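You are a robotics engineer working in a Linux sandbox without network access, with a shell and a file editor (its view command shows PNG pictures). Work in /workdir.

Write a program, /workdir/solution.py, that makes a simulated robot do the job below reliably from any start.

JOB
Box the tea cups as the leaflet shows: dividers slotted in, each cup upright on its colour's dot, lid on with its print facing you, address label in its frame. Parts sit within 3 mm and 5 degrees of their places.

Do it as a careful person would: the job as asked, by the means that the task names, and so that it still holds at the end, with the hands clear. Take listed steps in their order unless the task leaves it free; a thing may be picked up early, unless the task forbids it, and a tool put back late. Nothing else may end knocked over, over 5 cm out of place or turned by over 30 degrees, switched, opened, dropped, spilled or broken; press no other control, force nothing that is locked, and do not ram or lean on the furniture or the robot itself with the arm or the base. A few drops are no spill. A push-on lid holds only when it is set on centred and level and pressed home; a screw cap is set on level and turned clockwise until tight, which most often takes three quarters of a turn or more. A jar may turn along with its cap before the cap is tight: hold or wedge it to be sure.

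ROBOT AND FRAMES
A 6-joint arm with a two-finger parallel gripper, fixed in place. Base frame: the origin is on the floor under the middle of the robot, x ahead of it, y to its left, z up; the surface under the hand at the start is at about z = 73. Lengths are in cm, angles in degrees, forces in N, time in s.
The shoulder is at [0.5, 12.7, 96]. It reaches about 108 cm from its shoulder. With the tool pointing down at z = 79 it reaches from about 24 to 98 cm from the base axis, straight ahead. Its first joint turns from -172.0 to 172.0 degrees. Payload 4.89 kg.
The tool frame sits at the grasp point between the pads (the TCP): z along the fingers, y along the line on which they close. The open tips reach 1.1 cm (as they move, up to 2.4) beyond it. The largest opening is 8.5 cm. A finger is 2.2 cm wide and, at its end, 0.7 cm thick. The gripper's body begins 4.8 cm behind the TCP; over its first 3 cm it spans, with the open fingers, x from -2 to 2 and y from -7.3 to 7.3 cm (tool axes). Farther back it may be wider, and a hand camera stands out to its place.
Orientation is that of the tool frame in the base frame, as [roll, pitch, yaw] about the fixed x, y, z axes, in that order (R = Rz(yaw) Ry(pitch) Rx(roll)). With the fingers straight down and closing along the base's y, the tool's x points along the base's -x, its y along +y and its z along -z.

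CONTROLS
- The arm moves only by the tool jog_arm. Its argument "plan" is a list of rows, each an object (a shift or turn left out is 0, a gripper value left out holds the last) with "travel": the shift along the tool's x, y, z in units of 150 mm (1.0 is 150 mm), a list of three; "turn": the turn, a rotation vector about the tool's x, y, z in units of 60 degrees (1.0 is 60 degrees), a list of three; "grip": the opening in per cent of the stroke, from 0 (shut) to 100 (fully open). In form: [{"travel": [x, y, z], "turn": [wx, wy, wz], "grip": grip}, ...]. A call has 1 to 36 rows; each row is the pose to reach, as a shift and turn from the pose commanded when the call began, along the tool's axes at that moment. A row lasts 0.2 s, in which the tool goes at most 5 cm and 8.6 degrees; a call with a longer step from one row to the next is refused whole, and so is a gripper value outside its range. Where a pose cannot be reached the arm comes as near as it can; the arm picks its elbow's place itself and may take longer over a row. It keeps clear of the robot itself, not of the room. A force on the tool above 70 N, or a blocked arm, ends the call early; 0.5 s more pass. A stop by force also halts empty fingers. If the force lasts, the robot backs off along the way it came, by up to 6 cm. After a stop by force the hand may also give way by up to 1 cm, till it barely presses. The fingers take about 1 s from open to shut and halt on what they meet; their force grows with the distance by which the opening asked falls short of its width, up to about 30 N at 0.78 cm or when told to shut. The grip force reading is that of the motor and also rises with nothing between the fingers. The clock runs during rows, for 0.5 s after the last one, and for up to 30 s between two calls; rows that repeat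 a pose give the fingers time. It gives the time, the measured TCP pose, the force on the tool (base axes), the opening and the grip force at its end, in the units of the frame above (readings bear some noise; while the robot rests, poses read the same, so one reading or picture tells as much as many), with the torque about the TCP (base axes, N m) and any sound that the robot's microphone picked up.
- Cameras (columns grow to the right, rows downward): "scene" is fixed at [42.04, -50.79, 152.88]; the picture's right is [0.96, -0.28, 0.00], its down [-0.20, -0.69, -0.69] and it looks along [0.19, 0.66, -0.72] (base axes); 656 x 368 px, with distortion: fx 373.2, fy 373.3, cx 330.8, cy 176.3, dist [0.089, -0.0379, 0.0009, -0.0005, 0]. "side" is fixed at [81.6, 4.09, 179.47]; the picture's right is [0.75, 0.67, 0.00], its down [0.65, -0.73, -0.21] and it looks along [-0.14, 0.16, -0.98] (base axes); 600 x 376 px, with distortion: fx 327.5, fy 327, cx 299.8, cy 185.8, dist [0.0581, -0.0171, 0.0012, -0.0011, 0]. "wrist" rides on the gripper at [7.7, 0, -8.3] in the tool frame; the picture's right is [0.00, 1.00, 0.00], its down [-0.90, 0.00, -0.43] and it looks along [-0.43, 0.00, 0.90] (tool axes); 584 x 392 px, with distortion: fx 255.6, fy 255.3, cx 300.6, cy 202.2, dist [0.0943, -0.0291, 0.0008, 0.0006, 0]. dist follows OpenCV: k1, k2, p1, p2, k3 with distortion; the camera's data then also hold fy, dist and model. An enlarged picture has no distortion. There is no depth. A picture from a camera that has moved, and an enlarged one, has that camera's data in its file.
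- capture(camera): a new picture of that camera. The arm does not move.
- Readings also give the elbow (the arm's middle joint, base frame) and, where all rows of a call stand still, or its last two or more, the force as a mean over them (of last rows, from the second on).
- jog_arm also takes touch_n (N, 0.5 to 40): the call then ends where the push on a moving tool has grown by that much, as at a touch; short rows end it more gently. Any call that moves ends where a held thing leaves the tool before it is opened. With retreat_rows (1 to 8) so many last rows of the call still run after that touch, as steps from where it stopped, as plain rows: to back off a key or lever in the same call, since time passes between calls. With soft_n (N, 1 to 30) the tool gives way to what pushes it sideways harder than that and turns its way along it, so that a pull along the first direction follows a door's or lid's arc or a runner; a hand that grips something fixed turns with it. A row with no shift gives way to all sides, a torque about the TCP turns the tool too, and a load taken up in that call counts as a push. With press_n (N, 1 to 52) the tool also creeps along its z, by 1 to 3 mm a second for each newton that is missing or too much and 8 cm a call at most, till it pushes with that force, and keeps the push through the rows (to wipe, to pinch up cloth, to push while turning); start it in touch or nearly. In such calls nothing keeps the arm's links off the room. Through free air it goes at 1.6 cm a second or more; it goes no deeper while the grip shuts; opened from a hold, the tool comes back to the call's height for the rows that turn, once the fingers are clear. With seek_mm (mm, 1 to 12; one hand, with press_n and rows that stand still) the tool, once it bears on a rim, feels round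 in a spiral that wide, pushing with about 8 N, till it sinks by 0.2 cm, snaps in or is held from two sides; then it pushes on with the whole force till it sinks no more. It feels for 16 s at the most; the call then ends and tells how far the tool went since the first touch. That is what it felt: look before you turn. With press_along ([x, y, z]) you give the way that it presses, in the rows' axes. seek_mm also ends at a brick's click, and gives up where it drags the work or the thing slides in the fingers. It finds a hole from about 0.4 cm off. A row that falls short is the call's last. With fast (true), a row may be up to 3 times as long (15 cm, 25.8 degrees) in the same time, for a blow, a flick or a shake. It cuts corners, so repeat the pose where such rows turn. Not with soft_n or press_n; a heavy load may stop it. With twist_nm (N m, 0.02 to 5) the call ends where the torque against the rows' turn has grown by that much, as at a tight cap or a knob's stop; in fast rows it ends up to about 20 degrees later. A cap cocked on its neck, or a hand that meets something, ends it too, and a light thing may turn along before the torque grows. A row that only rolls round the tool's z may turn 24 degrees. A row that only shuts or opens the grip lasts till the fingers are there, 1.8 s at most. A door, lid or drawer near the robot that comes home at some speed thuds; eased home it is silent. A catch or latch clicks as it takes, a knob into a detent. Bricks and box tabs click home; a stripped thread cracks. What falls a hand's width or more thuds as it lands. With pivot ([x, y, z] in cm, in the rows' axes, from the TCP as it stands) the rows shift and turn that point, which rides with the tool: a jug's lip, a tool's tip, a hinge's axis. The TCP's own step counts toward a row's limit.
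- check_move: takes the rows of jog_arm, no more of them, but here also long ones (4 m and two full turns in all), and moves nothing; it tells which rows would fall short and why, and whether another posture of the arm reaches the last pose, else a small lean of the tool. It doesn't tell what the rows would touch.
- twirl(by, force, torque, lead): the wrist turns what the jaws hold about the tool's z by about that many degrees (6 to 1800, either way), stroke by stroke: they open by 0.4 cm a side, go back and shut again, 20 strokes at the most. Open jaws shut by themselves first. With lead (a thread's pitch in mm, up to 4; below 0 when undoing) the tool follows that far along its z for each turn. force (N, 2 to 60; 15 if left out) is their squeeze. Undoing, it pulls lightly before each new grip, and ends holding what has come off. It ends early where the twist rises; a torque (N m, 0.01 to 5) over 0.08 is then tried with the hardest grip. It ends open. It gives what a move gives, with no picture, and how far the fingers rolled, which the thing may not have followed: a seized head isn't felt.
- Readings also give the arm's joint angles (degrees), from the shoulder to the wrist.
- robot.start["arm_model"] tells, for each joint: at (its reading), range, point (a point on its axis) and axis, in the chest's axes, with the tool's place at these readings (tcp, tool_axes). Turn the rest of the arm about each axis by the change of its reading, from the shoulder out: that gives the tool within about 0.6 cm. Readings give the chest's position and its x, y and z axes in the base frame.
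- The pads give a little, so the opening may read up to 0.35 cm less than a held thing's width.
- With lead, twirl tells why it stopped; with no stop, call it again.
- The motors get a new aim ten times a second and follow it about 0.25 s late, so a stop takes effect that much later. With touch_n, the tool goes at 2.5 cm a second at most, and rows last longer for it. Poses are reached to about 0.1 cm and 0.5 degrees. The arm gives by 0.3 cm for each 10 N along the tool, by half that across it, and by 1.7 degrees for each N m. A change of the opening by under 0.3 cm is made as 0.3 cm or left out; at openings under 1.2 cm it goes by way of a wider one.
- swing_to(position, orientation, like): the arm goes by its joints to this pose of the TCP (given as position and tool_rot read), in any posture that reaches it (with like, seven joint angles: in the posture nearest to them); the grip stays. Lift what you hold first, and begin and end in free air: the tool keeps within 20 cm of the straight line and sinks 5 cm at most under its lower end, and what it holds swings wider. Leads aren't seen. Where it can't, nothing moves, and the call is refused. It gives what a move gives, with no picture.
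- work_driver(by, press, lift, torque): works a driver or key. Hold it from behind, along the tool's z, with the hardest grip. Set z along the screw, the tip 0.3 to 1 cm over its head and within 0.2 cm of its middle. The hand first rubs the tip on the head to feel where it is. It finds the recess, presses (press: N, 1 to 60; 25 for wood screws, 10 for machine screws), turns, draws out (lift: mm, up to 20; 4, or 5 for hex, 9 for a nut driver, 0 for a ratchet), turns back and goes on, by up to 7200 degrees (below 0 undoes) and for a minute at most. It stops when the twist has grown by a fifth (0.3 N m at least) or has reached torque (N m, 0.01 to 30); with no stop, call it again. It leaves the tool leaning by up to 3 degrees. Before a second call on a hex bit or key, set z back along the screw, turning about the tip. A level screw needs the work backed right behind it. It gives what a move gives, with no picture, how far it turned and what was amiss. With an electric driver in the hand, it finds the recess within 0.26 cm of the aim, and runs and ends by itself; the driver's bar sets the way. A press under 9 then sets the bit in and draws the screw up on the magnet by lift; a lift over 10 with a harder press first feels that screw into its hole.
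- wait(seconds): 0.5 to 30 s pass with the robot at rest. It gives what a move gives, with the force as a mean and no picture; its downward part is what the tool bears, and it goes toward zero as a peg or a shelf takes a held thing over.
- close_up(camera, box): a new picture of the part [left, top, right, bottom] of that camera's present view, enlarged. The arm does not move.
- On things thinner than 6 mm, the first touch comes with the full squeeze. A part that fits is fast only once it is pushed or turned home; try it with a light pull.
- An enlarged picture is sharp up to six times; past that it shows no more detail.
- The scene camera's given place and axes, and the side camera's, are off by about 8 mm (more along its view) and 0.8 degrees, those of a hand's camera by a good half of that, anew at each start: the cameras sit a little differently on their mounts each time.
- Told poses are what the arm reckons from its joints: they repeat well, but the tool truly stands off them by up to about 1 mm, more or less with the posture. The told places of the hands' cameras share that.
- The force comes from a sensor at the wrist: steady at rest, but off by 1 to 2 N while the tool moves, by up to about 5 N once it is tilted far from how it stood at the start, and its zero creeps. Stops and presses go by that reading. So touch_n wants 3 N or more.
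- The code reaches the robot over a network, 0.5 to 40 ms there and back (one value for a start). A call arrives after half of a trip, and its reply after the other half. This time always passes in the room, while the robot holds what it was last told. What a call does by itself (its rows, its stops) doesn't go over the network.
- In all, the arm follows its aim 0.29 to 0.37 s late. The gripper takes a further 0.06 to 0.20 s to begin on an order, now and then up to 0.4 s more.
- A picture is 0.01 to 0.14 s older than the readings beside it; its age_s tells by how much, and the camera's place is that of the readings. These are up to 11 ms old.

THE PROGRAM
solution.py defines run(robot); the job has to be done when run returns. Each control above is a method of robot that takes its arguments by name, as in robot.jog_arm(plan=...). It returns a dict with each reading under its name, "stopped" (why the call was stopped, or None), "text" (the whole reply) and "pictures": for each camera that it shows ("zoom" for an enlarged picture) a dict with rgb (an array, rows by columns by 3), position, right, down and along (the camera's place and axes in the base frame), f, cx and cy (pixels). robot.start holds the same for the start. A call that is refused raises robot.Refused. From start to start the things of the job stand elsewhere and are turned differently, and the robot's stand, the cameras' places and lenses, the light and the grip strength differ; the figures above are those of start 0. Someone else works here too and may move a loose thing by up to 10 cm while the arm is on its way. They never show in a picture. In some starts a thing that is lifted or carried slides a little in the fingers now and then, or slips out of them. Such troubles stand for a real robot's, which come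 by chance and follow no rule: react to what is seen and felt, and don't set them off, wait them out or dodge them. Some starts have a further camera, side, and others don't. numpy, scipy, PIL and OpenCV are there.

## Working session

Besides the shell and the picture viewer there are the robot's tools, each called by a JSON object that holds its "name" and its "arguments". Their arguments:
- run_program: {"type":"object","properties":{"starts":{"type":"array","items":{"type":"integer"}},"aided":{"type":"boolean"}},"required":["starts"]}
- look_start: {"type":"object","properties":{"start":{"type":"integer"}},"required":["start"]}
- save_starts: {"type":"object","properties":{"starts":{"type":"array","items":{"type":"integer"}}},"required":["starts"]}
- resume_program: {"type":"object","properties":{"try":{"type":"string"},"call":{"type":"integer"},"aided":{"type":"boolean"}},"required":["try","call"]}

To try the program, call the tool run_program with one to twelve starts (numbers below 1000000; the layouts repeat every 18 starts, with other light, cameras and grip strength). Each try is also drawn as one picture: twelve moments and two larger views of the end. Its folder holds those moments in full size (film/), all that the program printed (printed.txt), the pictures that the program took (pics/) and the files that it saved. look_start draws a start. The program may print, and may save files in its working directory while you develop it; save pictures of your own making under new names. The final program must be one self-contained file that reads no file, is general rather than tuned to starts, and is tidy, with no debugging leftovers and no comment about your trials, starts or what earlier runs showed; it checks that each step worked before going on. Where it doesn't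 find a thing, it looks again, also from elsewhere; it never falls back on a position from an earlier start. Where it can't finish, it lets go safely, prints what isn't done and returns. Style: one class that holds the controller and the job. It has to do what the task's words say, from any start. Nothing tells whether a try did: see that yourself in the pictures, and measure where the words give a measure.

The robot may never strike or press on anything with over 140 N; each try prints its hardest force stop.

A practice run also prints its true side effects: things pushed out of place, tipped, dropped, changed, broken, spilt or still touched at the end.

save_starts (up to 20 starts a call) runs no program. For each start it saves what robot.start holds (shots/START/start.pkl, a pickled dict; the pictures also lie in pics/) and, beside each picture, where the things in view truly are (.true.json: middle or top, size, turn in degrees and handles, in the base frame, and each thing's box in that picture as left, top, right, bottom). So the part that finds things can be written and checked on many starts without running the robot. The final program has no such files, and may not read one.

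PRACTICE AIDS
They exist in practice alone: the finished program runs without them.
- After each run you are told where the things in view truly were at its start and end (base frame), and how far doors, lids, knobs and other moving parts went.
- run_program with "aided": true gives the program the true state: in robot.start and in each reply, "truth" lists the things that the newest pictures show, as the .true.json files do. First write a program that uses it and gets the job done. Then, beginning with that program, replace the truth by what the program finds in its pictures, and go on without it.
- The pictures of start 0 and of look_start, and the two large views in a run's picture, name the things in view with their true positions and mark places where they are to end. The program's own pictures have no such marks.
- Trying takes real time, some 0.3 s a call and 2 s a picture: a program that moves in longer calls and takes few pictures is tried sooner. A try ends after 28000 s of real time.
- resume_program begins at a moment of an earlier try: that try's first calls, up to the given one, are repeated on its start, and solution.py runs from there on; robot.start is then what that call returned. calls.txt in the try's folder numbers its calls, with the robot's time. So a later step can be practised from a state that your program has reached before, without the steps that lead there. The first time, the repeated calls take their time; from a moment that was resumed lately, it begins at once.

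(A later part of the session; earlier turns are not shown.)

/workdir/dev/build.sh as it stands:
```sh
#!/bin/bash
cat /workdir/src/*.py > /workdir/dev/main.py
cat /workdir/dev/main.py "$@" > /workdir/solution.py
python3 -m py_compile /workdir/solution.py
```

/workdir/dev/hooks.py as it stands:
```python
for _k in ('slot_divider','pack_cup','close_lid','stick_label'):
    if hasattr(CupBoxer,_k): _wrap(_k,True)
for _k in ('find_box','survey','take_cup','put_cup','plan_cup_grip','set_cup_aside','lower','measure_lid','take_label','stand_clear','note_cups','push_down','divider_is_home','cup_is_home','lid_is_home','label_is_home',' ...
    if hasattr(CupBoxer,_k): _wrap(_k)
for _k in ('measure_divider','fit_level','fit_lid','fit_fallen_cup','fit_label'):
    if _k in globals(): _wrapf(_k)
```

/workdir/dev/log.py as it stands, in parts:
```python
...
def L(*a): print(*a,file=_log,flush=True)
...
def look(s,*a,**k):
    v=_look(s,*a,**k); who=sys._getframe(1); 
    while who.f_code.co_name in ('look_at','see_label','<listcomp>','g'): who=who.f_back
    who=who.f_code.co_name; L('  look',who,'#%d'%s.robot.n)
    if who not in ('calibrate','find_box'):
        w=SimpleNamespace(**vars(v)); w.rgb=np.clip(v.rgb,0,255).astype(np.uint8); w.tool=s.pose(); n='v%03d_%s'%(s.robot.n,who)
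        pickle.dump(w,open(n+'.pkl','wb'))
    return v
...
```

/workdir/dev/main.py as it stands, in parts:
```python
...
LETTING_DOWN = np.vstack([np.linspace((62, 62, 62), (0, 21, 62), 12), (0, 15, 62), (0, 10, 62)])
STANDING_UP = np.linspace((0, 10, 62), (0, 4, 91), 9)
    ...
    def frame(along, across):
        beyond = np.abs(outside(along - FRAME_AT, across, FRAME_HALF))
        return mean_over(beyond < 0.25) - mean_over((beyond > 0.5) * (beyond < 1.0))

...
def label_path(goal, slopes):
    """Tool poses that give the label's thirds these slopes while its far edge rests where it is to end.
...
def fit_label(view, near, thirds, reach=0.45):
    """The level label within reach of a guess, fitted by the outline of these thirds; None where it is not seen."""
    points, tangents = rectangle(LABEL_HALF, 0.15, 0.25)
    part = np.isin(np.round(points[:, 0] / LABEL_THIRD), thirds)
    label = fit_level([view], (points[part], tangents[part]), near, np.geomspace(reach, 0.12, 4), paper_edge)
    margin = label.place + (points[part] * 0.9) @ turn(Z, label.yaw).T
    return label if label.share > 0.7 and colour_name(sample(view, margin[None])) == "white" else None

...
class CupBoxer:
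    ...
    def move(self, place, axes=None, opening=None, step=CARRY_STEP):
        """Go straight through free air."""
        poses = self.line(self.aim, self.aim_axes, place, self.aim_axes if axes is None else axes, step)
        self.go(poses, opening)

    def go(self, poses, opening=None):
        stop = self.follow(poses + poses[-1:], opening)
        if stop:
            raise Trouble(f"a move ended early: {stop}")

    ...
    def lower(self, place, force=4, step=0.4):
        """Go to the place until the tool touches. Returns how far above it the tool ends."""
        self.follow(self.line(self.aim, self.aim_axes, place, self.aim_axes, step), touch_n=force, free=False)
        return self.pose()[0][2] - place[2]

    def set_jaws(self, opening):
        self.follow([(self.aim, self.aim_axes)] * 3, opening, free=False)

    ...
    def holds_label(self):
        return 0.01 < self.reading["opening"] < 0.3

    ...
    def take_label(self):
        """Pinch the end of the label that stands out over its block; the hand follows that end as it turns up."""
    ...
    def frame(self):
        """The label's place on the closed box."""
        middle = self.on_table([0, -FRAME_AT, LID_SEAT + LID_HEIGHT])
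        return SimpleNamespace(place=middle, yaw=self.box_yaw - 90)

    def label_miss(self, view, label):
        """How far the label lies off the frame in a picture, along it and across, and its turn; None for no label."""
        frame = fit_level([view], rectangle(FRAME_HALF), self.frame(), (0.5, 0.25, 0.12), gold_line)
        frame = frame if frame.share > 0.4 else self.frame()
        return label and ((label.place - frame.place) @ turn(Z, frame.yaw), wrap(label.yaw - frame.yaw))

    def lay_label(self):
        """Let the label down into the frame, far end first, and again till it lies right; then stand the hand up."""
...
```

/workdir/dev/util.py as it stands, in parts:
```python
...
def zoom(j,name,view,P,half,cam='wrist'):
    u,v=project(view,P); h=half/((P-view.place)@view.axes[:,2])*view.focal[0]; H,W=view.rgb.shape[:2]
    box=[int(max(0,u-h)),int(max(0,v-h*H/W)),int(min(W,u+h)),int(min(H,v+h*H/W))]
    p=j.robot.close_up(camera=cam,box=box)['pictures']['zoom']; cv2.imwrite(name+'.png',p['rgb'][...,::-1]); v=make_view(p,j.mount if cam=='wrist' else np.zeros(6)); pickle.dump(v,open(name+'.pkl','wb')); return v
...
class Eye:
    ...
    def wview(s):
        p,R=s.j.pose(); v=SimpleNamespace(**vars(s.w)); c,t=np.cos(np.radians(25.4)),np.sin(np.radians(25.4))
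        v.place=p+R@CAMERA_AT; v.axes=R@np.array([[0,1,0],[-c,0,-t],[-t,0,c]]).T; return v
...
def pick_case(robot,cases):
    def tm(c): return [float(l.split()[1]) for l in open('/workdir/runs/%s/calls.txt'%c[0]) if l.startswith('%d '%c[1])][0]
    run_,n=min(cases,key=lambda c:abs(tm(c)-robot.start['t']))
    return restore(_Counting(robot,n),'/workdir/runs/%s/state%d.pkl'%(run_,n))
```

```bash
cd /workdir && cat dev/mont.py | head -20; cd runs/061_start171 && python3 /workdir/dev/mont.py -c3 /workdir/v/m.png aw.png bw.png cw.png as.png bs.png cs.png dw.png ew.png fw.png ds.png es.png fs.png; sed -n '/lay_label/,$p' log.txt | grep -v fit_ | cut -c1-170
```

```text
import sys,cv2,numpy as np
def mont(files,out,cols=3,size=(584,392),rot=False):
    ims=[]
    for f in files:
        im=cv2.imread(f) if isinstance(f,str) else f
        if im is None: im=np.zeros((size[1],size[0],3),np.uint8)
        if rot: im=im[::-1,::-1]
        s=min(size[0]/im.shape[1],size[1]/im.shape[0]); im=cv2.resize(im,None,fx=s,fy=s,interpolation=cv2.INTER_AREA if s<1 else cv2.INTER_CUBIC)
        c=np.zeros((size[1],size[0],3),np.uint8); c[:im.shape[0],:im.shape[1]]=im[:size[1],:size[0]]
        if isinstance(f,str): cv2.putText(c,'/'.join(f.split('/')[-2:])[:-4],(3,14),0,0.5,(0,255,255),1)
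        ims.append(c)
    while len(ims)%cols: ims.append(np.zeros_like(ims[0]))
    cv2.imwrite(out,np.vstack([np.hstack(ims[i:i+cols]) for i in range(0,len(ims),cols)]))
if __name__=='__main__':
    a=sys.argv[1:]; rot='-r' in a; a=[x for x in a if x!='-r']
    cols=3; size=(584,392)
    if a[0].startswith('-c'): cols=int(a[0][2:]); a=a[1:]
    if a[0].startswith('-s'): w=int(a[0][2:]); size=(w,int(w*392/584)); a=a[1:]
    mont(a[1:],a[0],cols,size,rot)
> lay_label #384
    #385 t 827.6 19  [72.5, 8.57, 88.57] [-152.2, 0.0, -180.0] F [0.1, 0.8, -0.4] M [-0.17, 0.01, 0.03] o 0.04 13.3 
    #386 t 831.3 15  [72.49, 11.15, 84.06] [-152.2, 0.0, -180.0] F [0.8, 2.3, 0.2] M [-0.11, 0.03, 0.02] o 0.04 13.9 
  look lay_label #387
> label_miss view {place=[72.56, 8.61, 81.07] yaw=-91.11 share=1.00} #387
< label_miss [[-0.07, -0.04, 0.0] -1.18]
    #388 t 834.0 10  [72.48, 9.8, 84.16] [179.2, 0.2, 179.9] F [-1.1, 2.9, -0.1] M [-0.1, 0.06, 0.0] o 0.04 13.3 
  look m #389
> label_miss view {place=[72.55, 8.57, 81.07] yaw=-91.68 share=1.00} #389
< label_miss [[-0.05, -0.02, 0.0] -1.58]
    #392 t 835.3 3  [72.56, 9.74, 84.16] [179.2, 0.2, -180.0] F [0.02, 0.92, 0.07] M [-0.15, -0.01, 0.02] o 0.5 0.5 
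  look m #393
> label_miss view {place=[72.45, 9.04, 81.07] yaw=-90.33 share=1.00} #393
< label_miss [[-0.49, -0.14, 0.0] -0.17]
> lower [72.5, 9.77, 81.76] 8 0.20 #395
    #396 t 837.5 13 {'touch_n': 8} [72.56, 9.75, 83.43] [179.2, 0.1, 179.9] F [0.6, 0.7, 0.9] M [-0.09, 0.05, 0.02] o 0.5 0.0 stopped in row 8: the force on the tool chan
< lower 1.67
  look m #397
> label_miss view {place=[72.44, 8.33, 81.07] yaw=-89.93 share=1.00} #397
< label_miss [[0.19, -0.15, 0.0] 0.12]
    #400 t 840.1 9  [72.5, 10.01, 84.47] [179.2, 0.2, 179.9] F [0.4, 0.5, -0.4] M [-0.09, 0.04, 0.01] o 0.5 0.1 
  look m #401
> label_miss view {place=[72.46, 8.33, 81.07] yaw=-89.81 share=1.00} #401
< label_miss [[0.19, -0.16, 0.0] 0.26]
    #404 t 842.7 9  [72.5, 10.24, 85.57] [179.1, 0.2, 179.9] F [0.3, 0.2, 0.1] M [0.0, 0.03, 0.0] o 0.5 0.5 
  look m #405
> label_miss view {place=[72.46, 8.32, 81.07] yaw=-90.22 share=1.00} #405
< label_miss [[0.19, -0.14, 0.0] -0.17]
    #408 t 845.2 9  [72.48, 10.5, 86.57] [179.2, 0.2, 179.9] F [0.5, 0.5, -0.2] M [-0.1, 0.04, 0.01] o 0.5 0.0 
  look m #409
> label_miss view {place=[72.47, 8.33, 81.07] yaw=-90.22 share=1.00} #409
< label_miss [[0.19, -0.13, 0.0] -0.17]
    #412 t 847.0 5  [72.5, 10.48, 90.63] [179.2, 0.2, 179.9] F [0.5, 0.2, -0.2] M [-0.06, 0.05, 0.0] o 0.5 0.1 
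    #413 t 849.1 7  [76.46, 8.61, 86.63] [-179.9, -19.9, 179.8] F [0.1, 1.3, 0.3] M [-0.21, -0.01, 0.07] o 8.53 0.1 
  look run #414
> label_miss view {place=[72.5, 8.35, 81.07] yaw=269.75 share=1.00} #414
< label_miss [[0.16, -0.1, 0.0] -0.21]
```

View /workdir/v/m.png

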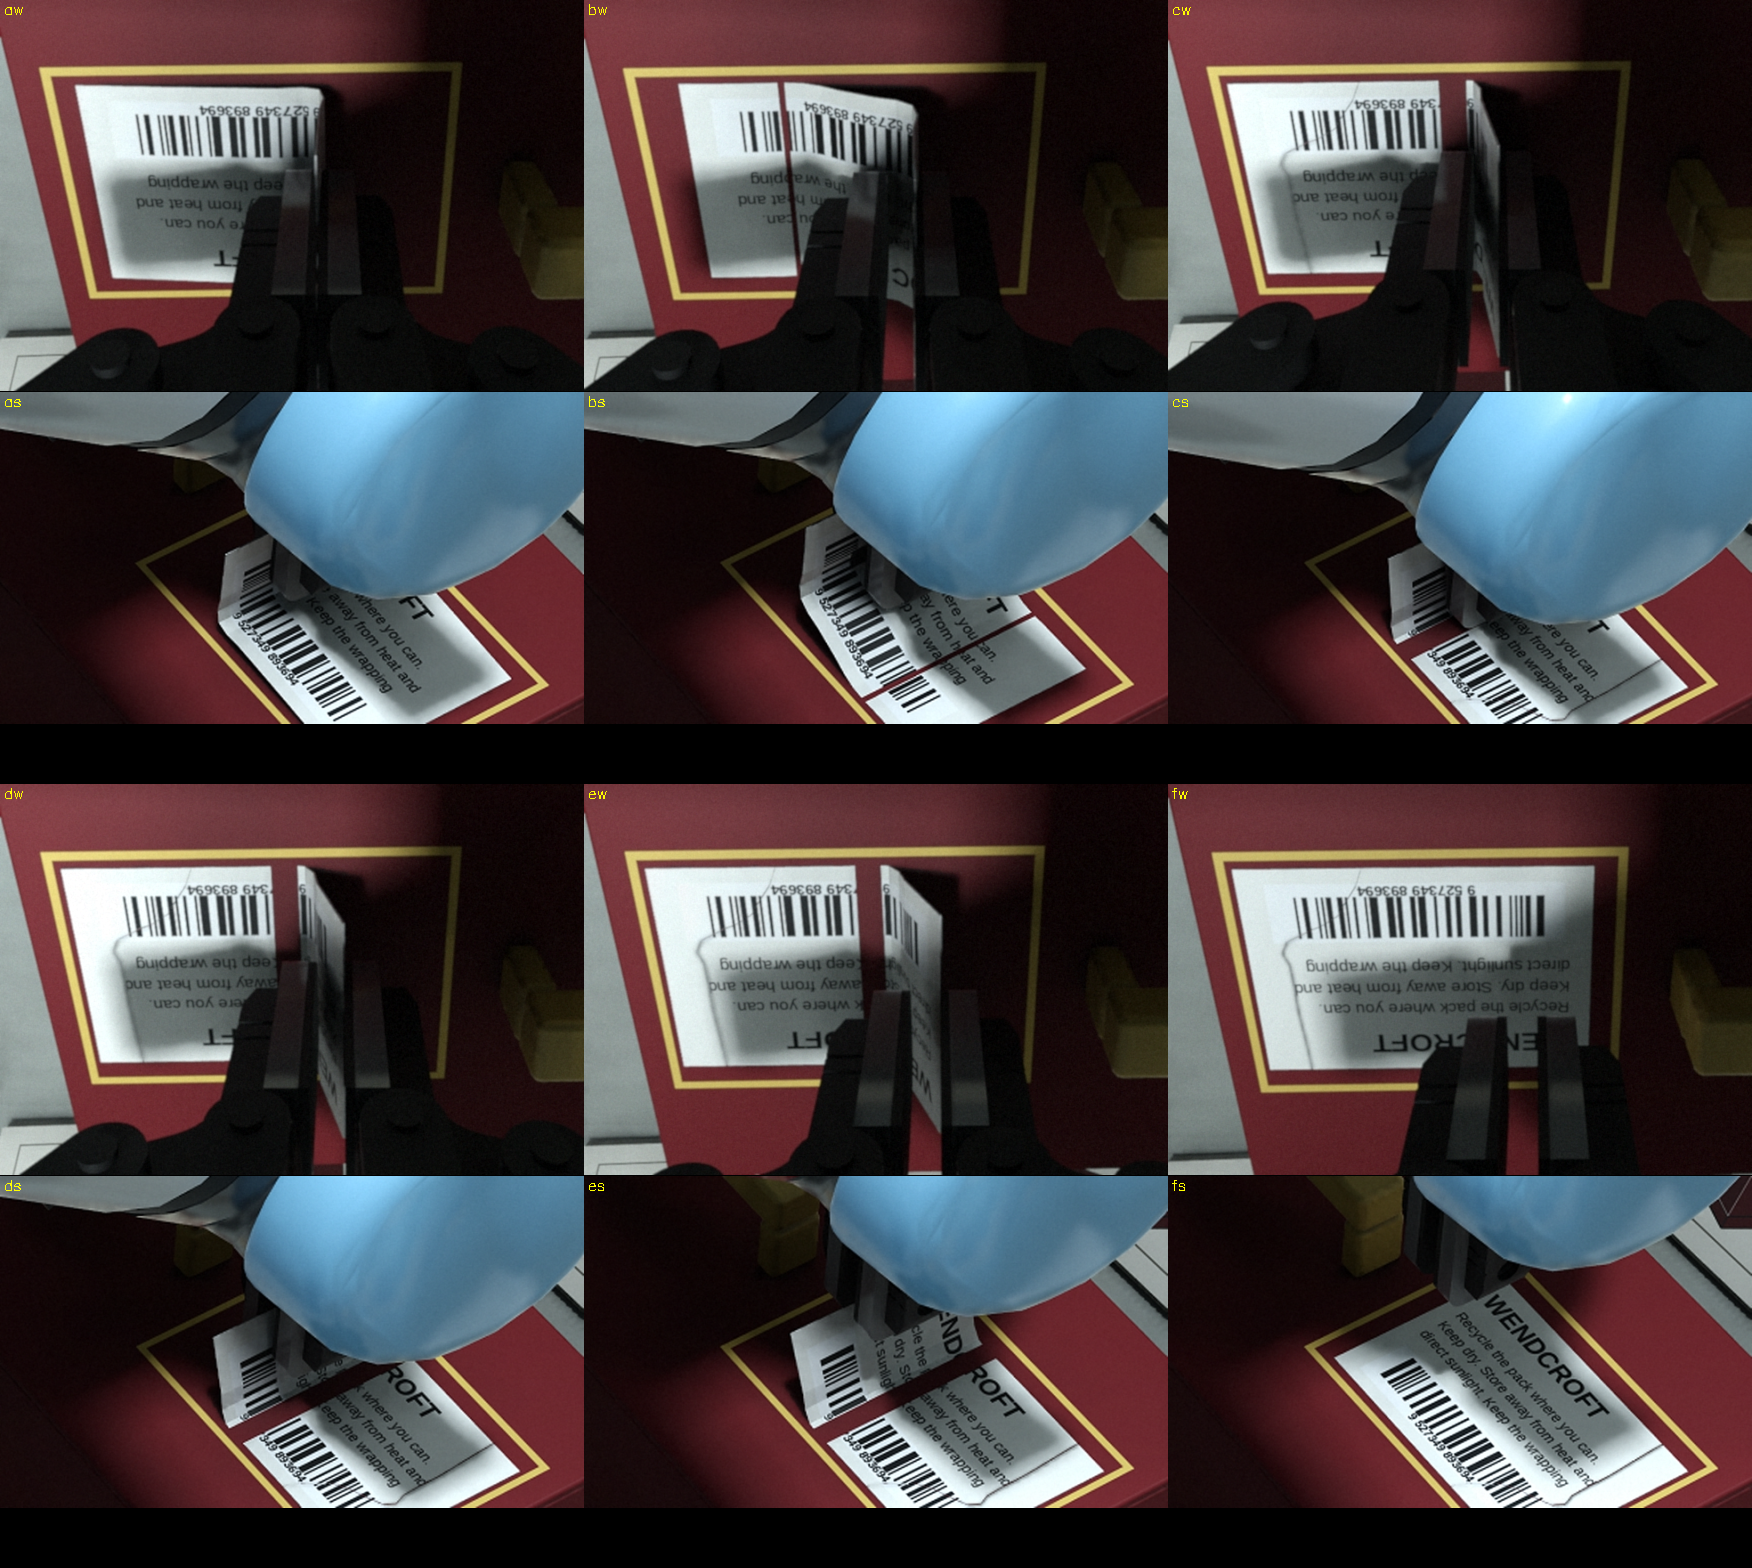

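```bash
cd /workdir && cat > dev/l8.py <<'EOF'
CASES=[('060_start187',298),('060_start167',345),('060_start157',310),('060_start171',371)]
def run(robot):
    j=pick_case(robot,CASES)
    e=Eye(j)
    def m(tag,pic=False):
        view=j.look(); miss=j.label_miss(view, fit_label(view, j.frame(), (1,), 1.0))
        j.reading=j.robot.wait(seconds=0.6)
        L('###',tag,miss and (miss[0][:2].round(2).tolist(),round(float(miss[1]),1)),j.reading['opening'],j.reading['position'],j.reading.get('mean force',j.reading['ft_force']))
        if pic: zoom(j,tag+'w',e.wview(),P,6)
    j.take_label()
    j.lay_label()
    P=j.frame().place+[0,0.5,0.7]
    for k in range(3):
        m('a%d'%k,1)
        j.set_jaws(0.6); m('b%d'%k,1)
        j.lower(j.aim - Z * 2.4, 8, 0.2); m('c%d'%k,1)
        j.move(j.aim+Z*0.15); j.set_jaws(0); m('d%d'%k)
        at=j.aim
        for d in (0.3,0.6,0.9):
            j.move(at+Y*d,step=0.1); m('y%d_%.1f'%(k,d),d>0.8)
        j.move(at,step=0.1); m('back')
        for d in (0.5,1.0,2.0,4.0):
            j.move(at+Z*d,step=0.1); m('z%d_%.1f'%(k,d),d>1.5)
        if not j.holds_label(): break
        j.move(at+Z*0.6,step=0.2)
EOF
dev/build.sh dev/log.py dev/util.py dev/l8.py
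```

```text
(no output)
```

{"name": "resume_program", "arguments": {"try": "060_start171", "call": 371}}

```text
start 171: the program ran to its end; ended at 983 s after 152 calls; force stops 0; side effects: cb label is still touched; picture: runs/062_start171/film.png
truly, at the start (base frame, cm): long divider middle [55.0, 23.0, 75.5], turned -90.0 degrees; short divider middle [67.5, -7.0, 75.5], turned -90.0 degrees; short divider middle [72.0, -7.0, 75.5], turned -90.0 degrees; short divider middle [76.5, -7.0, 75.5], turned -90.0 degrees; short divider middle [81.0, -7.0, 75.5], turned -90.0 degrees; blue tea cup middle [60.3, 38.1, 76.1], turned -29.0 degrees; green tea cup middle [70.0, 45.4, 76.1], turned -101.0 degrees; yellow tea cup middle [50.2, 51.5, 76.1], turned -130.0 degrees; red tea cup middle [48.7, 42.9, 76.1], turned 105.0 degrees; white tea cup middle [78.1, 48.7, 76.1], turned 99.0 degrees; yellow tea cup middle [78.5, 39.0, 76.1], turned 132.0 degrees; red tea cup middle [64.3, 55.8, 76.1], turned 40.0 degrees; white tea cup middle [94.4, 47.0, 76.1], turned 145.0 degrees; blue tea cup middle [61.7, 28.9, 76.1], turned -38.0 degrees; green tea cup middle [62.8, 47.0, 76.1], turned 101.0 degrees; gift box lid middle [56.1, -6.4, 77.8], turned -94.0 degrees
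truly, at the end (base frame, cm): gift box lid middle [72.5, 17.0, 79.0], turned -90.0 degrees; white address label middle [72.4, 7.4, 82.5], turned -90.0 degrees; gift box middle [72.6, 16.9, 75.6], turned -90.0 degrees; cup set leaflet middle [93.8, 17.9, 86.3], turned -88.0 degrees; grooved post middle [53.5, -29.0, 79.5], turned -90.0 degrees
```

```bash
cd /workdir && d=$(ls -d runs/* | tail -1); grep "###" $d/log.txt; ls $d/*w.png
```

```text
### a0 ([0.12, -0.02], -0.0) 0.04 [72.54, 9.79, 84.13] [0.3, 0.43, -0.29]
### b0 ([0.1, -0.02], 0.2) 0.5 [72.54, 9.79, 84.13] [0.33, 0.46, -0.16]
### c0 ([0.12, -0.0], -0.4) 0.5 [72.6, 9.77, 83.44] [0.41, 0.58, 0.84]
### d0 ([0.11, 0.0], -0.5) 0.04 [72.56, 9.76, 83.54] [0.0, 0.54, 0.24]
### y0_0.3 ([0.04, -0.01], -0.3) 0.04 [72.58, 9.98, 83.57] [-0.26, -3.24, 0.01]
### y0_0.6 ([-0.35, -0.02], -0.2) 0.04 [72.55, 10.35, 83.56] [0.16, 0.38, -0.13]
### y0_0.9 ([-0.38, -0.0], -0.4) 0.04 [72.62, 10.42, 83.57] [-0.68, -5.56, -0.22]
### back ([-0.4, 0.01], -0.5) 0.04 [72.59, 10.15, 83.63] [-0.23, 3.76, -0.16]
### z0_0.5 ([0.1, -0.0], -0.2) 0.04 [72.61, 9.57, 84.01] [0.3, 0.12, -0.23]
### z0_1.0 ([0.01, 0.01], -0.2) 0.04 [72.58, 9.69, 84.57] [0.11, 0.86, -0.2]
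### z0_2.0 ([-0.25, 0.22], -3.0) 0.04 [72.61, 9.65, 85.55] [0.24, 0.39, -0.65]
### z0_4.0 None 0.04 [72.58, 9.64, 87.54] [0.08, 0.8, -0.52]
### a1 ([0.07, -0.03], -0.2) 0.04 [72.57, 9.75, 84.22] [0.07, 0.46, 0.01]
### b1 ([0.07, -0.03], -0.2) 0.61 [72.57, 9.75, 84.22] [-0.02, 0.85, -0.01]
### c1 ([0.06, -0.04], -0.3) 0.61 [72.59, 9.74, 83.43] [0.25, 0.62, 0.3]
### d1 ([0.06, -0.03], -0.5) 0.04 [72.58, 9.74, 83.56] [0.11, 0.74, -0.19]
### y1_0.3 ([0.03, -0.03], -0.1) 0.04 [72.59, 9.95, 83.54] [-0.52, -3.74, -0.33]
### y1_0.6 ([0.04, -0.02], -0.5) 0.04 [72.6, 9.99, 83.55] [-0.57, -9.15, -0.25]
### y1_0.9 None 0.04 [72.6, 10.94, 83.62] [-0.22, -2.31, -0.17]
### back ([-0.14, -0.02], -0.3) 0.04 [72.57, 9.84, 83.58] [-0.04, 0.56, -0.17]
### z1_0.5 ([-0.16, -0.02], -0.1) 0.04 [72.55, 9.81, 84.07] [0.03, -0.05, -0.73]
### z1_1.0 ([-0.24, -0.02], -0.2) 0.04 [72.57, 9.81, 84.54] [-0.02, 0.77, -0.43]
### z1_2.0 ([-0.41, 0.17], -2.7) 0.04 [72.56, 9.77, 85.56] [-0.21, 0.6, -0.56]
### z1_4.0 None 0.04 [72.54, 9.75, 87.56] [0.22, 0.52, -0.71]
### a2 ([-0.11, -0.03], 0.0) 0.04 [72.57, 9.81, 84.14] [0.0, 0.83, 0.14]
### b2 ([0.29, -0.05], -0.0) 0.47 [72.57, 9.8, 84.14] [-0.21, 0.27, -0.17]
### c2 ([0.3, -0.05], -0.2) 0.5 [72.59, 9.79, 83.43] [0.12, 0.78, 0.12]
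### d2 ([0.24, -0.05], 0.0) 0.04 [72.59, 9.66, 83.56] [0.14, -3.02, 0.58]
### y2_0.3 ([0.24, -0.03], -0.5) 0.04 [72.59, 9.76, 83.59] [-0.34, -8.4, -0.15]
### y2_0.6 ([-0.44, -0.02], -0.4) 0.04 [72.6, 10.46, 83.64] [0.87, -6.97, -0.05]
### y2_0.9 None 0.04 [72.59, 11.01, 83.61] [-0.18, 0.33, -0.24]
### back ([-0.37, -0.06], 0.0) 0.04 [72.62, 9.98, 83.58] [-0.81, 6.34, 0.26]
### z2_0.5 ([-0.08, -0.07], -0.2) 0.04 [72.57, 9.73, 84.03] [-0.14, 0.26, -0.72]
### z2_1.0 ([-0.09, -0.09], 0.3) 0.04 [72.61, 9.76, 84.51] [-0.01, 0.21, -0.51]
### z2_2.0 ([-0.36, 0.05], -1.7) 0.04 [72.61, 9.74, 85.51] [-0.27, 0.16, -0.58]
### z2_4.0 None 0.04 [72.57, 9.74, 87.54] [0.03, 0.39, -0.53]
runs/062_start171/a0w.png
runs/062_start171/a1w.png
runs/062_start171/a2w.png
runs/062_start171/b0w.png
runs/062_start171/b1w.png
runs/062_start171/b2w.png
runs/062_start171/c0w.png
runs/062_start171/c1w.png
runs/062_start171/c2w.png
runs/062_start171/y0_0.9w.png
runs/062_start171/y1_0.9w.png
runs/062_start171/y2_0.9w.png
runs/062_start171/z0_2.0w.png
runs/062_start171/z0_4.0w.png
runs/062_start171/z1_2.0w.png
runs/062_start171/z1_4.0w.png
runs/062_start171/z2_2.0w.png
runs/062_start171/z2_4.0w.png
```

```bash
cd /workdir && cd runs/062_start171 && python3 /workdir/dev/mont.py -c4 -s440 /workdir/v/m.png a0w.png b0w.png c0w.png y0_0.9w.png z0_2.0w.png z0_4.0w.png a1w.png b1w.png y1_0.9w.png a2w.png b2w.png c2w.png
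```

```text
(no output)
```

View /workdir/v/m.png

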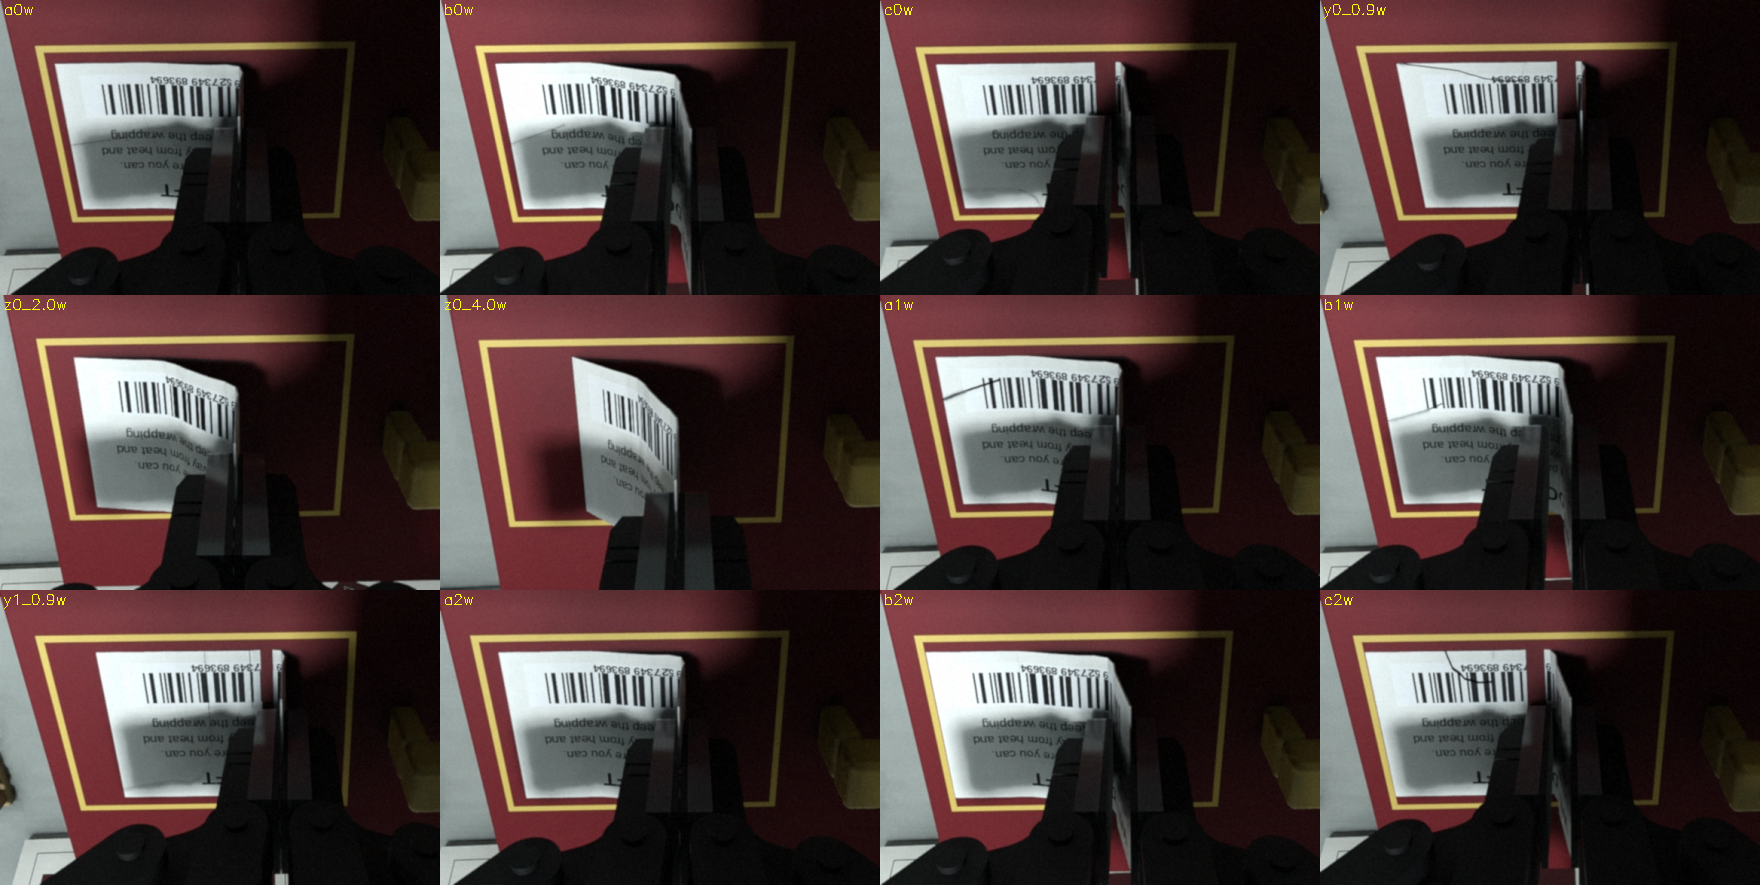

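```bash
cd /workdir && cat > dev/l9.py <<'EOF'
CASES=[('060_start187',298),('060_start167',345),('060_start157',310),('060_start171',371)]
def run(robot):
    j=pick_case(robot,CASES)
    e=Eye(j)
    P=j.frame().place+[0,0.5,0.7]
    def m(tag):
        view=j.look(); miss=j.label_miss(view, fit_label(view, j.frame(), (1,), 1.0))
        L('###',tag,miss and (miss[0][:2].round(2).tolist(),round(float(miss[1]),1)),j.reading['opening'],j.reading['position'],j.reading.get('mean force',j.reading['ft_force']))
        return miss
    j.take_label()
    j.lay_label()
    for k in range(24):
        j.set_jaws(0.6); b=m('b%d'%k)
        j.lower(j.aim - Z * 2.4, 8, 0.2); c=m('c%d'%k)
        if not c or abs(c[0][0])>0.7:
            zoom(j,'cw',e.wview(),P,6); zoom(j,'cs',e.sv,P,7,'scene'); break
        j.move(j.aim+Z*0.6,step=0.15); j.set_jaws(0)
        if not j.holds_label(): break
        goal=j.frame(); goal.pinch=1.85
        j.go(label_path(goal,STANDING_UP[::-1])); j.go(label_path(goal,LETTING_DOWN[::-1]))
        j.lay_label()
EOF
dev/build.sh dev/log.py dev/util.py dev/l9.py
```

```text
(no output)
```

{"name": "resume_program", "arguments": {"try": "060_start171", "call": 371}}

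```text
start 171: the program ran to its end; ended at 1632 s after 416 calls; force stops 0; side effects: cb label is still touched; picture: runs/063_start171/film.png
truly, at the start (base frame, cm): long divider middle [55.0, 23.0, 75.5], turned -90.0 degrees; short divider middle [67.5, -7.0, 75.5], turned -90.0 degrees; short divider middle [72.0, -7.0, 75.5], turned -90.0 degrees; short divider middle [76.5, -7.0, 75.5], turned -90.0 degrees; short divider middle [81.0, -7.0, 75.5], turned -90.0 degrees; blue tea cup middle [60.3, 38.1, 76.1], turned -29.0 degrees; green tea cup middle [70.0, 45.4, 76.1], turned -101.0 degrees; yellow tea cup middle [50.2, 51.5, 76.1], turned -130.0 degrees; red tea cup middle [48.7, 42.9, 76.1], turned 105.0 degrees; white tea cup middle [78.1, 48.7, 76.1], turned 99.0 degrees; yellow tea cup middle [78.5, 39.0, 76.1], turned 132.0 degrees; red tea cup middle [64.3, 55.8, 76.1], turned 40.0 degrees; white tea cup middle [94.4, 47.0, 76.1], turned 145.0 degrees; blue tea cup middle [61.7, 28.9, 76.1], turned -38.0 degrees; green tea cup middle [62.8, 47.0, 76.1], turned 101.0 degrees; gift box lid middle [56.1, -6.4, 77.8], turned -94.0 degrees
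truly, at the end (base frame, cm): gift box lid middle [72.6, 17.0, 79.0], turned -90.0 degrees; white address label middle [72.6, 7.4, 82.4], turned -90.0 degrees; gift box middle [72.6, 17.1, 75.6], turned -90.0 degrees; cup set leaflet middle [93.8, 17.9, 86.3], turned -88.0 degrees; grooved post middle [53.5, -29.0, 79.5], turned -90.0 degrees
```

```bash
cd /workdir && d=$(ls -d runs/* | tail -1); grep "###" $d/log.txt; ls $d/*w.png
```

```text
### b0 ([-0.02, -0.09], -0.5) 0.5 [72.53, 9.76, 84.14] [0.21, 1.04, -0.03]
### c0 ([-0.02, -0.09], -0.3) 0.5 [72.54, 9.78, 83.44] [0.8, 0.7, 0.9]
### b1 ([0.11, 0.01], -0.6) 0.61 [72.6, 9.76, 84.34] [0.37, 0.68, -0.48]
### c1 ([0.08, -0.02], -0.5) 0.61 [72.61, 9.76, 83.43] [0.7, 0.7, 0.6]
### b2 ([0.07, -0.07], -0.7) 0.5 [72.47, 9.74, 84.18] [0.3, 0.62, -0.48]
### c2 ([0.05, -0.09], -0.2) 0.5 [72.49, 9.7, 83.44] [0.0, 0.8, 0.7]
### b3 ([0.12, 0.0], 0.5) 0.61 [72.53, 9.8, 84.46] [-0.06, 0.78, 0.12]
### c3 ([0.1, -0.01], 0.9) 0.61 [72.55, 9.8, 83.44] [0.4, 0.5, 0.8]
### b4 ([0.08, 0.06], -0.6) 0.5 [72.45, 9.78, 84.53] [0.08, 0.94, 0.15]
### c4 ([0.04, -0.06], 1.1) 0.5 [72.47, 9.75, 83.45] [-0.1, 0.2, 0.8]
### b5 ([0.08, -0.11], 0.6) 0.72 [72.52, 9.77, 84.04] [-0.11, 0.52, -0.29]
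### c5 ([0.08, -0.1], 0.6) 0.68 [72.55, 9.77, 83.45] [0.0, 0.4, 0.9]
### b6 ([0.15, 0.01], -0.9) 0.5 [72.42, 9.74, 84.43] [0.0, 0.53, -0.32]
### c6 ([0.28, -0.1], 0.9) 0.5 [72.45, 9.7, 83.43] [0.1, 0.3, 0.7]
### b7 ([0.11, 0.06], -0.7) 0.5 [72.51, 9.74, 84.59] [-0.16, 0.53, -0.56]
### c7 ([0.3, -0.02], 0.6) 0.5 [72.51, 9.72, 83.44] [-0.2, 0.1, 0.8]
### b8 ([0.05, 0.04], -1.1) 0.5 [72.39, 9.76, 84.7] [-0.18, 0.15, -0.67]
### c8 ([0.61, -0.17], 0.9) 0.58 [72.42, 9.68, 83.84] [0.0, -1.6, -0.2]
### b9 ([0.09, -0.01], -1.1) 0.5 [72.5, 9.76, 84.86] [-0.07, 0.49, -0.35]
### c9 ([0.21, -0.1], 0.1) 0.5 [72.54, 9.77, 83.43] [0.0, 0.5, 1.3]
### b10 ([0.2, 0.04], -0.6) 0.68 [72.69, 9.74, 84.53] [-0.05, 0.56, -0.27]
### c10 ([0.2, 0.04], -0.4) 0.68 [72.69, 9.76, 83.43] [0.8, 0.1, 0.9]
### b11 ([0.55, -0.13], 1.1) 0.47 [72.37, 9.77, 84.53] [-0.12, 0.15, -0.33]
### c11 ([0.56, -0.12], 1.0) 0.5 [72.37, 9.75, 83.71] [-0.4, -0.6, 0.2]
### b12 ([0.13, -0.05], 0.6) 0.61 [72.58, 9.78, 84.46] [0.16, 0.55, -0.15]
### c12 ([0.28, -0.06], 0.2) 0.61 [72.55, 9.81, 83.43] [-0.1, 0.4, 1.0]
### b13 ([0.15, -0.06], -0.4) 0.61 [72.56, 9.72, 84.4] [0.02, 0.24, -0.23]
### c13 ([0.19, -0.06], -0.0) 0.61 [72.57, 9.75, 83.45] [0.1, 0.0, 0.3]
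### b14 ([0.07, -0.09], 1.4) 0.5 [72.44, 9.79, 84.52] [-0.14, 0.4, -0.38]
### c14 ([0.07, -0.1], 1.3) 0.5 [72.46, 9.77, 83.44] [0.8, 0.1, 0.5]
### b15 ([-0.01, -0.04], -0.2) 0.5 [72.49, 9.81, 84.58] [0.07, 0.15, -0.27]
### c15 ([-0.02, -0.06], -0.3) 0.5 [72.51, 9.76, 83.43] [0.2, 0.0, 0.6]
### b16 ([0.2, 0.01], -0.2) 0.5 [72.47, 9.77, 84.36] [0.22, 0.27, -0.28]
### c16 ([0.19, 0.02], -0.2) 0.5 [72.49, 9.76, 83.44] [0.6, 0.2, 0.5]
### b17 ([0.09, -0.1], 1.2) 0.5 [72.41, 9.79, 84.35] [0.03, 0.36, -0.44]
### c17 ([0.12, -0.09], 1.1) 0.5 [72.42, 9.78, 83.44] [-0.1, 0.1, 1.1]
### b18 ([0.18, 0.08], 0.4) 0.5 [72.54, 9.7, 84.52] [-0.15, 0.5, -0.57]
### c18 ([0.15, 0.05], 0.5) 0.5 [72.53, 9.72, 83.45] [0.6, 0.0, 0.7]
### b19 ([0.16, 0.01], 0.2) 0.68 [72.47, 9.77, 84.36] [-0.17, 0.34, -0.1]
### c19 ([0.16, 0.03], 0.1) 0.68 [72.48, 9.78, 83.44] [0.5, 0.4, 0.6]
### b20 ([0.16, 0.05], -1.1) 0.5 [72.31, 9.76, 84.43] [0.24, 0.8, -0.17]
### c20 ([0.11, -0.06], 0.9) 0.5 [72.33, 9.76, 83.43] [0.2, 0.4, 0.9]
### b21 ([0.12, -0.02], 1.6) 0.68 [72.35, 9.76, 84.03] [0.06, 0.64, -0.64]
### c21 ([0.11, -0.02], 1.5) 0.68 [72.37, 9.75, 83.45] [0.1, 0.1, 0.1]
### b22 ([0.15, 0.02], 0.4) 0.61 [72.51, 9.76, 84.14] [0.38, 0.64, -0.37]
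### c22 ([0.17, 0.03], -0.1) 0.61 [72.5, 9.76, 83.44] [0.5, 0.5, 0.5]
### b23 ([0.17, -0.07], 0.9) 0.61 [72.43, 9.75, 84.49] [0.08, 0.39, -0.55]
### c23 ([0.14, -0.09], 1.3) 0.61 [72.41, 9.76, 83.43] [0.5, 0.6, 0.5]ls: cannot access 'runs/063_start171/*w.png': No such file or directory
```

```bash
cd /workdir && cat > dev/l9.py <<'EOF'
CASES=[('060_start187',298),('060_start167',345),('060_start157',310),('060_start171',371)]
def run(robot):
    j=pick_case(robot,CASES)
    e=Eye(j)
    P=j.frame().place+[0,0.5,0.7]
    def m(tag):
        view=j.look(); miss=j.label_miss(view, fit_label(view, j.frame(), (1,), 1.0))
        L('###',tag,miss and (miss[0][:2].round(2).tolist(),round(float(miss[1]),1)),j.reading['opening'],j.reading['position'],j.reading.get('mean force',j.reading['ft_force']))
        return miss
    j.take_label()
    j.lay_label()
    for k in range(16):
        j.set_jaws(0.6)
        j.lower(j.aim - Z * 2.4, 8, 0.2); c=m('c%d'%k)
        j.move(j.aim + j.box_axes @ [0, 0.8, 3.2]*0.33, step=0.15); d=m('d%d'%k)
        zoom(j,'d%02dw'%k,e.wview(),P,6)
        if not d or abs(d[0][0])>0.9:
            zoom(j,'cs',e.sv,P,7,'scene'); break
        j.move(j.aim-Z*0.6-Y*0.26,step=0.15); j.set_jaws(0)
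        if not j.holds_label(): break
        goal=j.frame(); goal.pinch=1.95
        j.go(label_path(goal,STANDING_UP[::-1])); j.go(label_path(goal,LETTING_DOWN[::-1]))
        j.lay_label()
EOF
dev/build.sh dev/log.py dev/util.py dev/l9.py
```

```text
(no output)
```

{"name": "resume_program", "arguments": {"try": "060_start171", "call": 371}}

```text
start 171: the program ran to its end; ended at 1357 s after 295 calls; force stops 0; side effects: cb label is still touched; picture: runs/064_start171/film.png
truly, at the start (base frame, cm): long divider middle [55.0, 23.0, 75.5], turned -90.0 degrees; short divider middle [67.5, -7.0, 75.5], turned -90.0 degrees; short divider middle [72.0, -7.0, 75.5], turned -90.0 degrees; short divider middle [76.5, -7.0, 75.5], turned -90.0 degrees; short divider middle [81.0, -7.0, 75.5], turned -90.0 degrees; blue tea cup middle [60.3, 38.1, 76.1], turned -29.0 degrees; green tea cup middle [70.0, 45.4, 76.1], turned -101.0 degrees; yellow tea cup middle [50.2, 51.5, 76.1], turned -130.0 degrees; red tea cup middle [48.7, 42.9, 76.1], turned 105.0 degrees; white tea cup middle [78.1, 48.7, 76.1], turned 99.0 degrees; yellow tea cup middle [78.5, 39.0, 76.1], turned 132.0 degrees; red tea cup middle [64.3, 55.8, 76.1], turned 40.0 degrees; white tea cup middle [94.4, 47.0, 76.1], turned 145.0 degrees; blue tea cup middle [61.7, 28.9, 76.1], turned -38.0 degrees; green tea cup middle [62.8, 47.0, 76.1], turned 101.0 degrees; gift box lid middle [56.1, -6.4, 77.8], turned -94.0 degrees
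truly, at the end (base frame, cm): gift box lid middle [72.6, 17.1, 79.0], turned -90.0 degrees; white address label middle [72.6, 7.3, 82.5], turned -91.0 degrees; gift box middle [72.6, 17.1, 75.6], turned -90.0 degrees; cup set leaflet middle [93.8, 17.9, 86.3], turned -88.0 degrees; grooved post middle [53.5, -29.0, 79.5], turned -90.0 degrees
```

```bash
cd /workdir && d=$(ls -d runs/* | tail -1); grep "###" $d/log.txt | cut -c1-80; python3 dev/mont.py -c4 -s400 v/m.png $d/d*w.png
```

```text
### c0 ([0.02, -0.17], 0.1) 0.5 [72.46, 9.73, 83.43] [0.7, 0.6, 0.7]
### d0 ([0.03, -0.16], -0.2) 0.5 [72.49, 10.05, 84.44] [0.1, 0.7, -0.4]
### c1 ([0.07, 0.06], 0.2) 0.61 [72.58, 9.75, 83.44] [0.5, 0.5, 0.7]
### d1 ([0.07, 0.07], 0.1) 0.61 [72.57, 10.07, 84.42] [0.2, 0.9, -0.7]
### c2 ([0.35, 0.04], -0.2) 0.68 [72.53, 9.72, 83.45] [0.1, 0.4, 1.2]
### d2 ([0.32, 0.02], -0.1) 0.68 [72.49, 10.08, 84.45] [0.4, 0.4, -0.8]
### c3 ([0.12, -0.11], 1.2) 0.61 [72.36, 9.81, 83.44] [0.4, 0.7, 0.6]
### d3 ([0.12, -0.09], 0.9) 0.61 [72.35, 10.02, 84.47] [0.4, 0.3, -0.8]
### c4 ([0.05, -0.09], -0.3) 0.5 [72.53, 9.74, 83.45] [0.0, 0.4, 0.6]
### d4 ([0.05, -0.09], -0.3) 0.5 [72.45, 10.05, 84.43] [0.2, 0.2, -0.9]
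### c5 ([0.34, -0.06], -0.2) 0.5 [72.59, 9.77, 83.69] [0.0, -0.9, -0.2]
### d5 ([0.34, -0.05], -0.3) 0.5 [72.62, 9.98, 84.8] [0.0, 0.4, -0.5]
### c6 ([0.15, -0.07], 1.0) 0.5 [72.52, 9.74, 83.44] [0.0, 0.4, 0.4]
### d6 ([0.17, -0.04], 0.5) 0.5 [72.53, 10.06, 84.46] [-0.2, 0.0, -0.5]
### c7 ([0.06, -0.02], 0.0) 0.47 [72.59, 9.76, 83.44] [0.1, 0.1, 0.7]
### d7 ([0.07, -0.02], -0.1) 0.5 [72.54, 10.02, 84.45] [0.1, 0.1, -0.7]
### c8 ([0.17, 0.01], -0.0) 0.68 [72.51, 9.75, 83.47] [0.1, 0.3, 1.0]
### d8 ([0.17, 0.01], -0.1) 0.68 [72.54, 10.03, 84.49] [0.0, 0.3, -0.3]
### c9 ([0.1, -0.12], 1.2) 0.5 [72.41, 9.84, 83.42] [0.2, 0.2, 0.6]
### d9 ([0.1, -0.11], 1.2) 0.5 [72.38, 10.0, 84.46] [-0.4, 0.2, -0.5]
### c10 ([0.01, -0.11], 1.3) 0.5 [72.43, 9.75, 83.41] [0.2, 0.4, 0.5]
### d10 ([0.03, -0.13], 1.6) 0.5 [72.43, 9.98, 84.43] [-0.3, 0.0, -0.6]
### c11 ([0.06, -0.03], 0.1) 0.5 [72.59, 9.79, 83.43] [-0.4, 0.3, 0.2]
### d11 ([0.06, -0.02], -0.1) 0.5 [72.6, 10.03, 84.45] [0.0, 0.0, -0.6]
### c12 ([0.12, -0.03], 0.7) 0.61 [72.42, 9.77, 83.44] [0.2, 0.4, 0.8]
### d12 ([0.09, -0.07], 1.5) 0.61 [72.43, 10.0, 84.47] [0.1, 0.3, -0.3]
### c13 ([0.18, -0.03], 0.7) 0.61 [72.5, 9.75, 83.44] [0.1, 0.2, 0.7]
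### d13 ([0.2, -0.03], 0.4) 0.61 [72.52, 10.0, 84.43] [0.0, -0.1, -0.6]
### c14 ([0.1, -0.06], 1.2) 0.5 [72.45, 9.75, 83.42] [-0.2, 0.1, 0.5]
### d14 ([0.11, -0.05], 0.9) 0.5 [72.44, 9.98, 84.49] [0.1, 0.1, -0.5]
### c15 ([0.01, -0.02], 1.0) 0.5 [72.36, 9.73, 83.43] [0.6, -0.2, 0.3]
### d15 ([0.02, -0.05], 1.4) 0.5 [72.36, 9.96, 84.4] [0.0, -0.2, -0.6]
```

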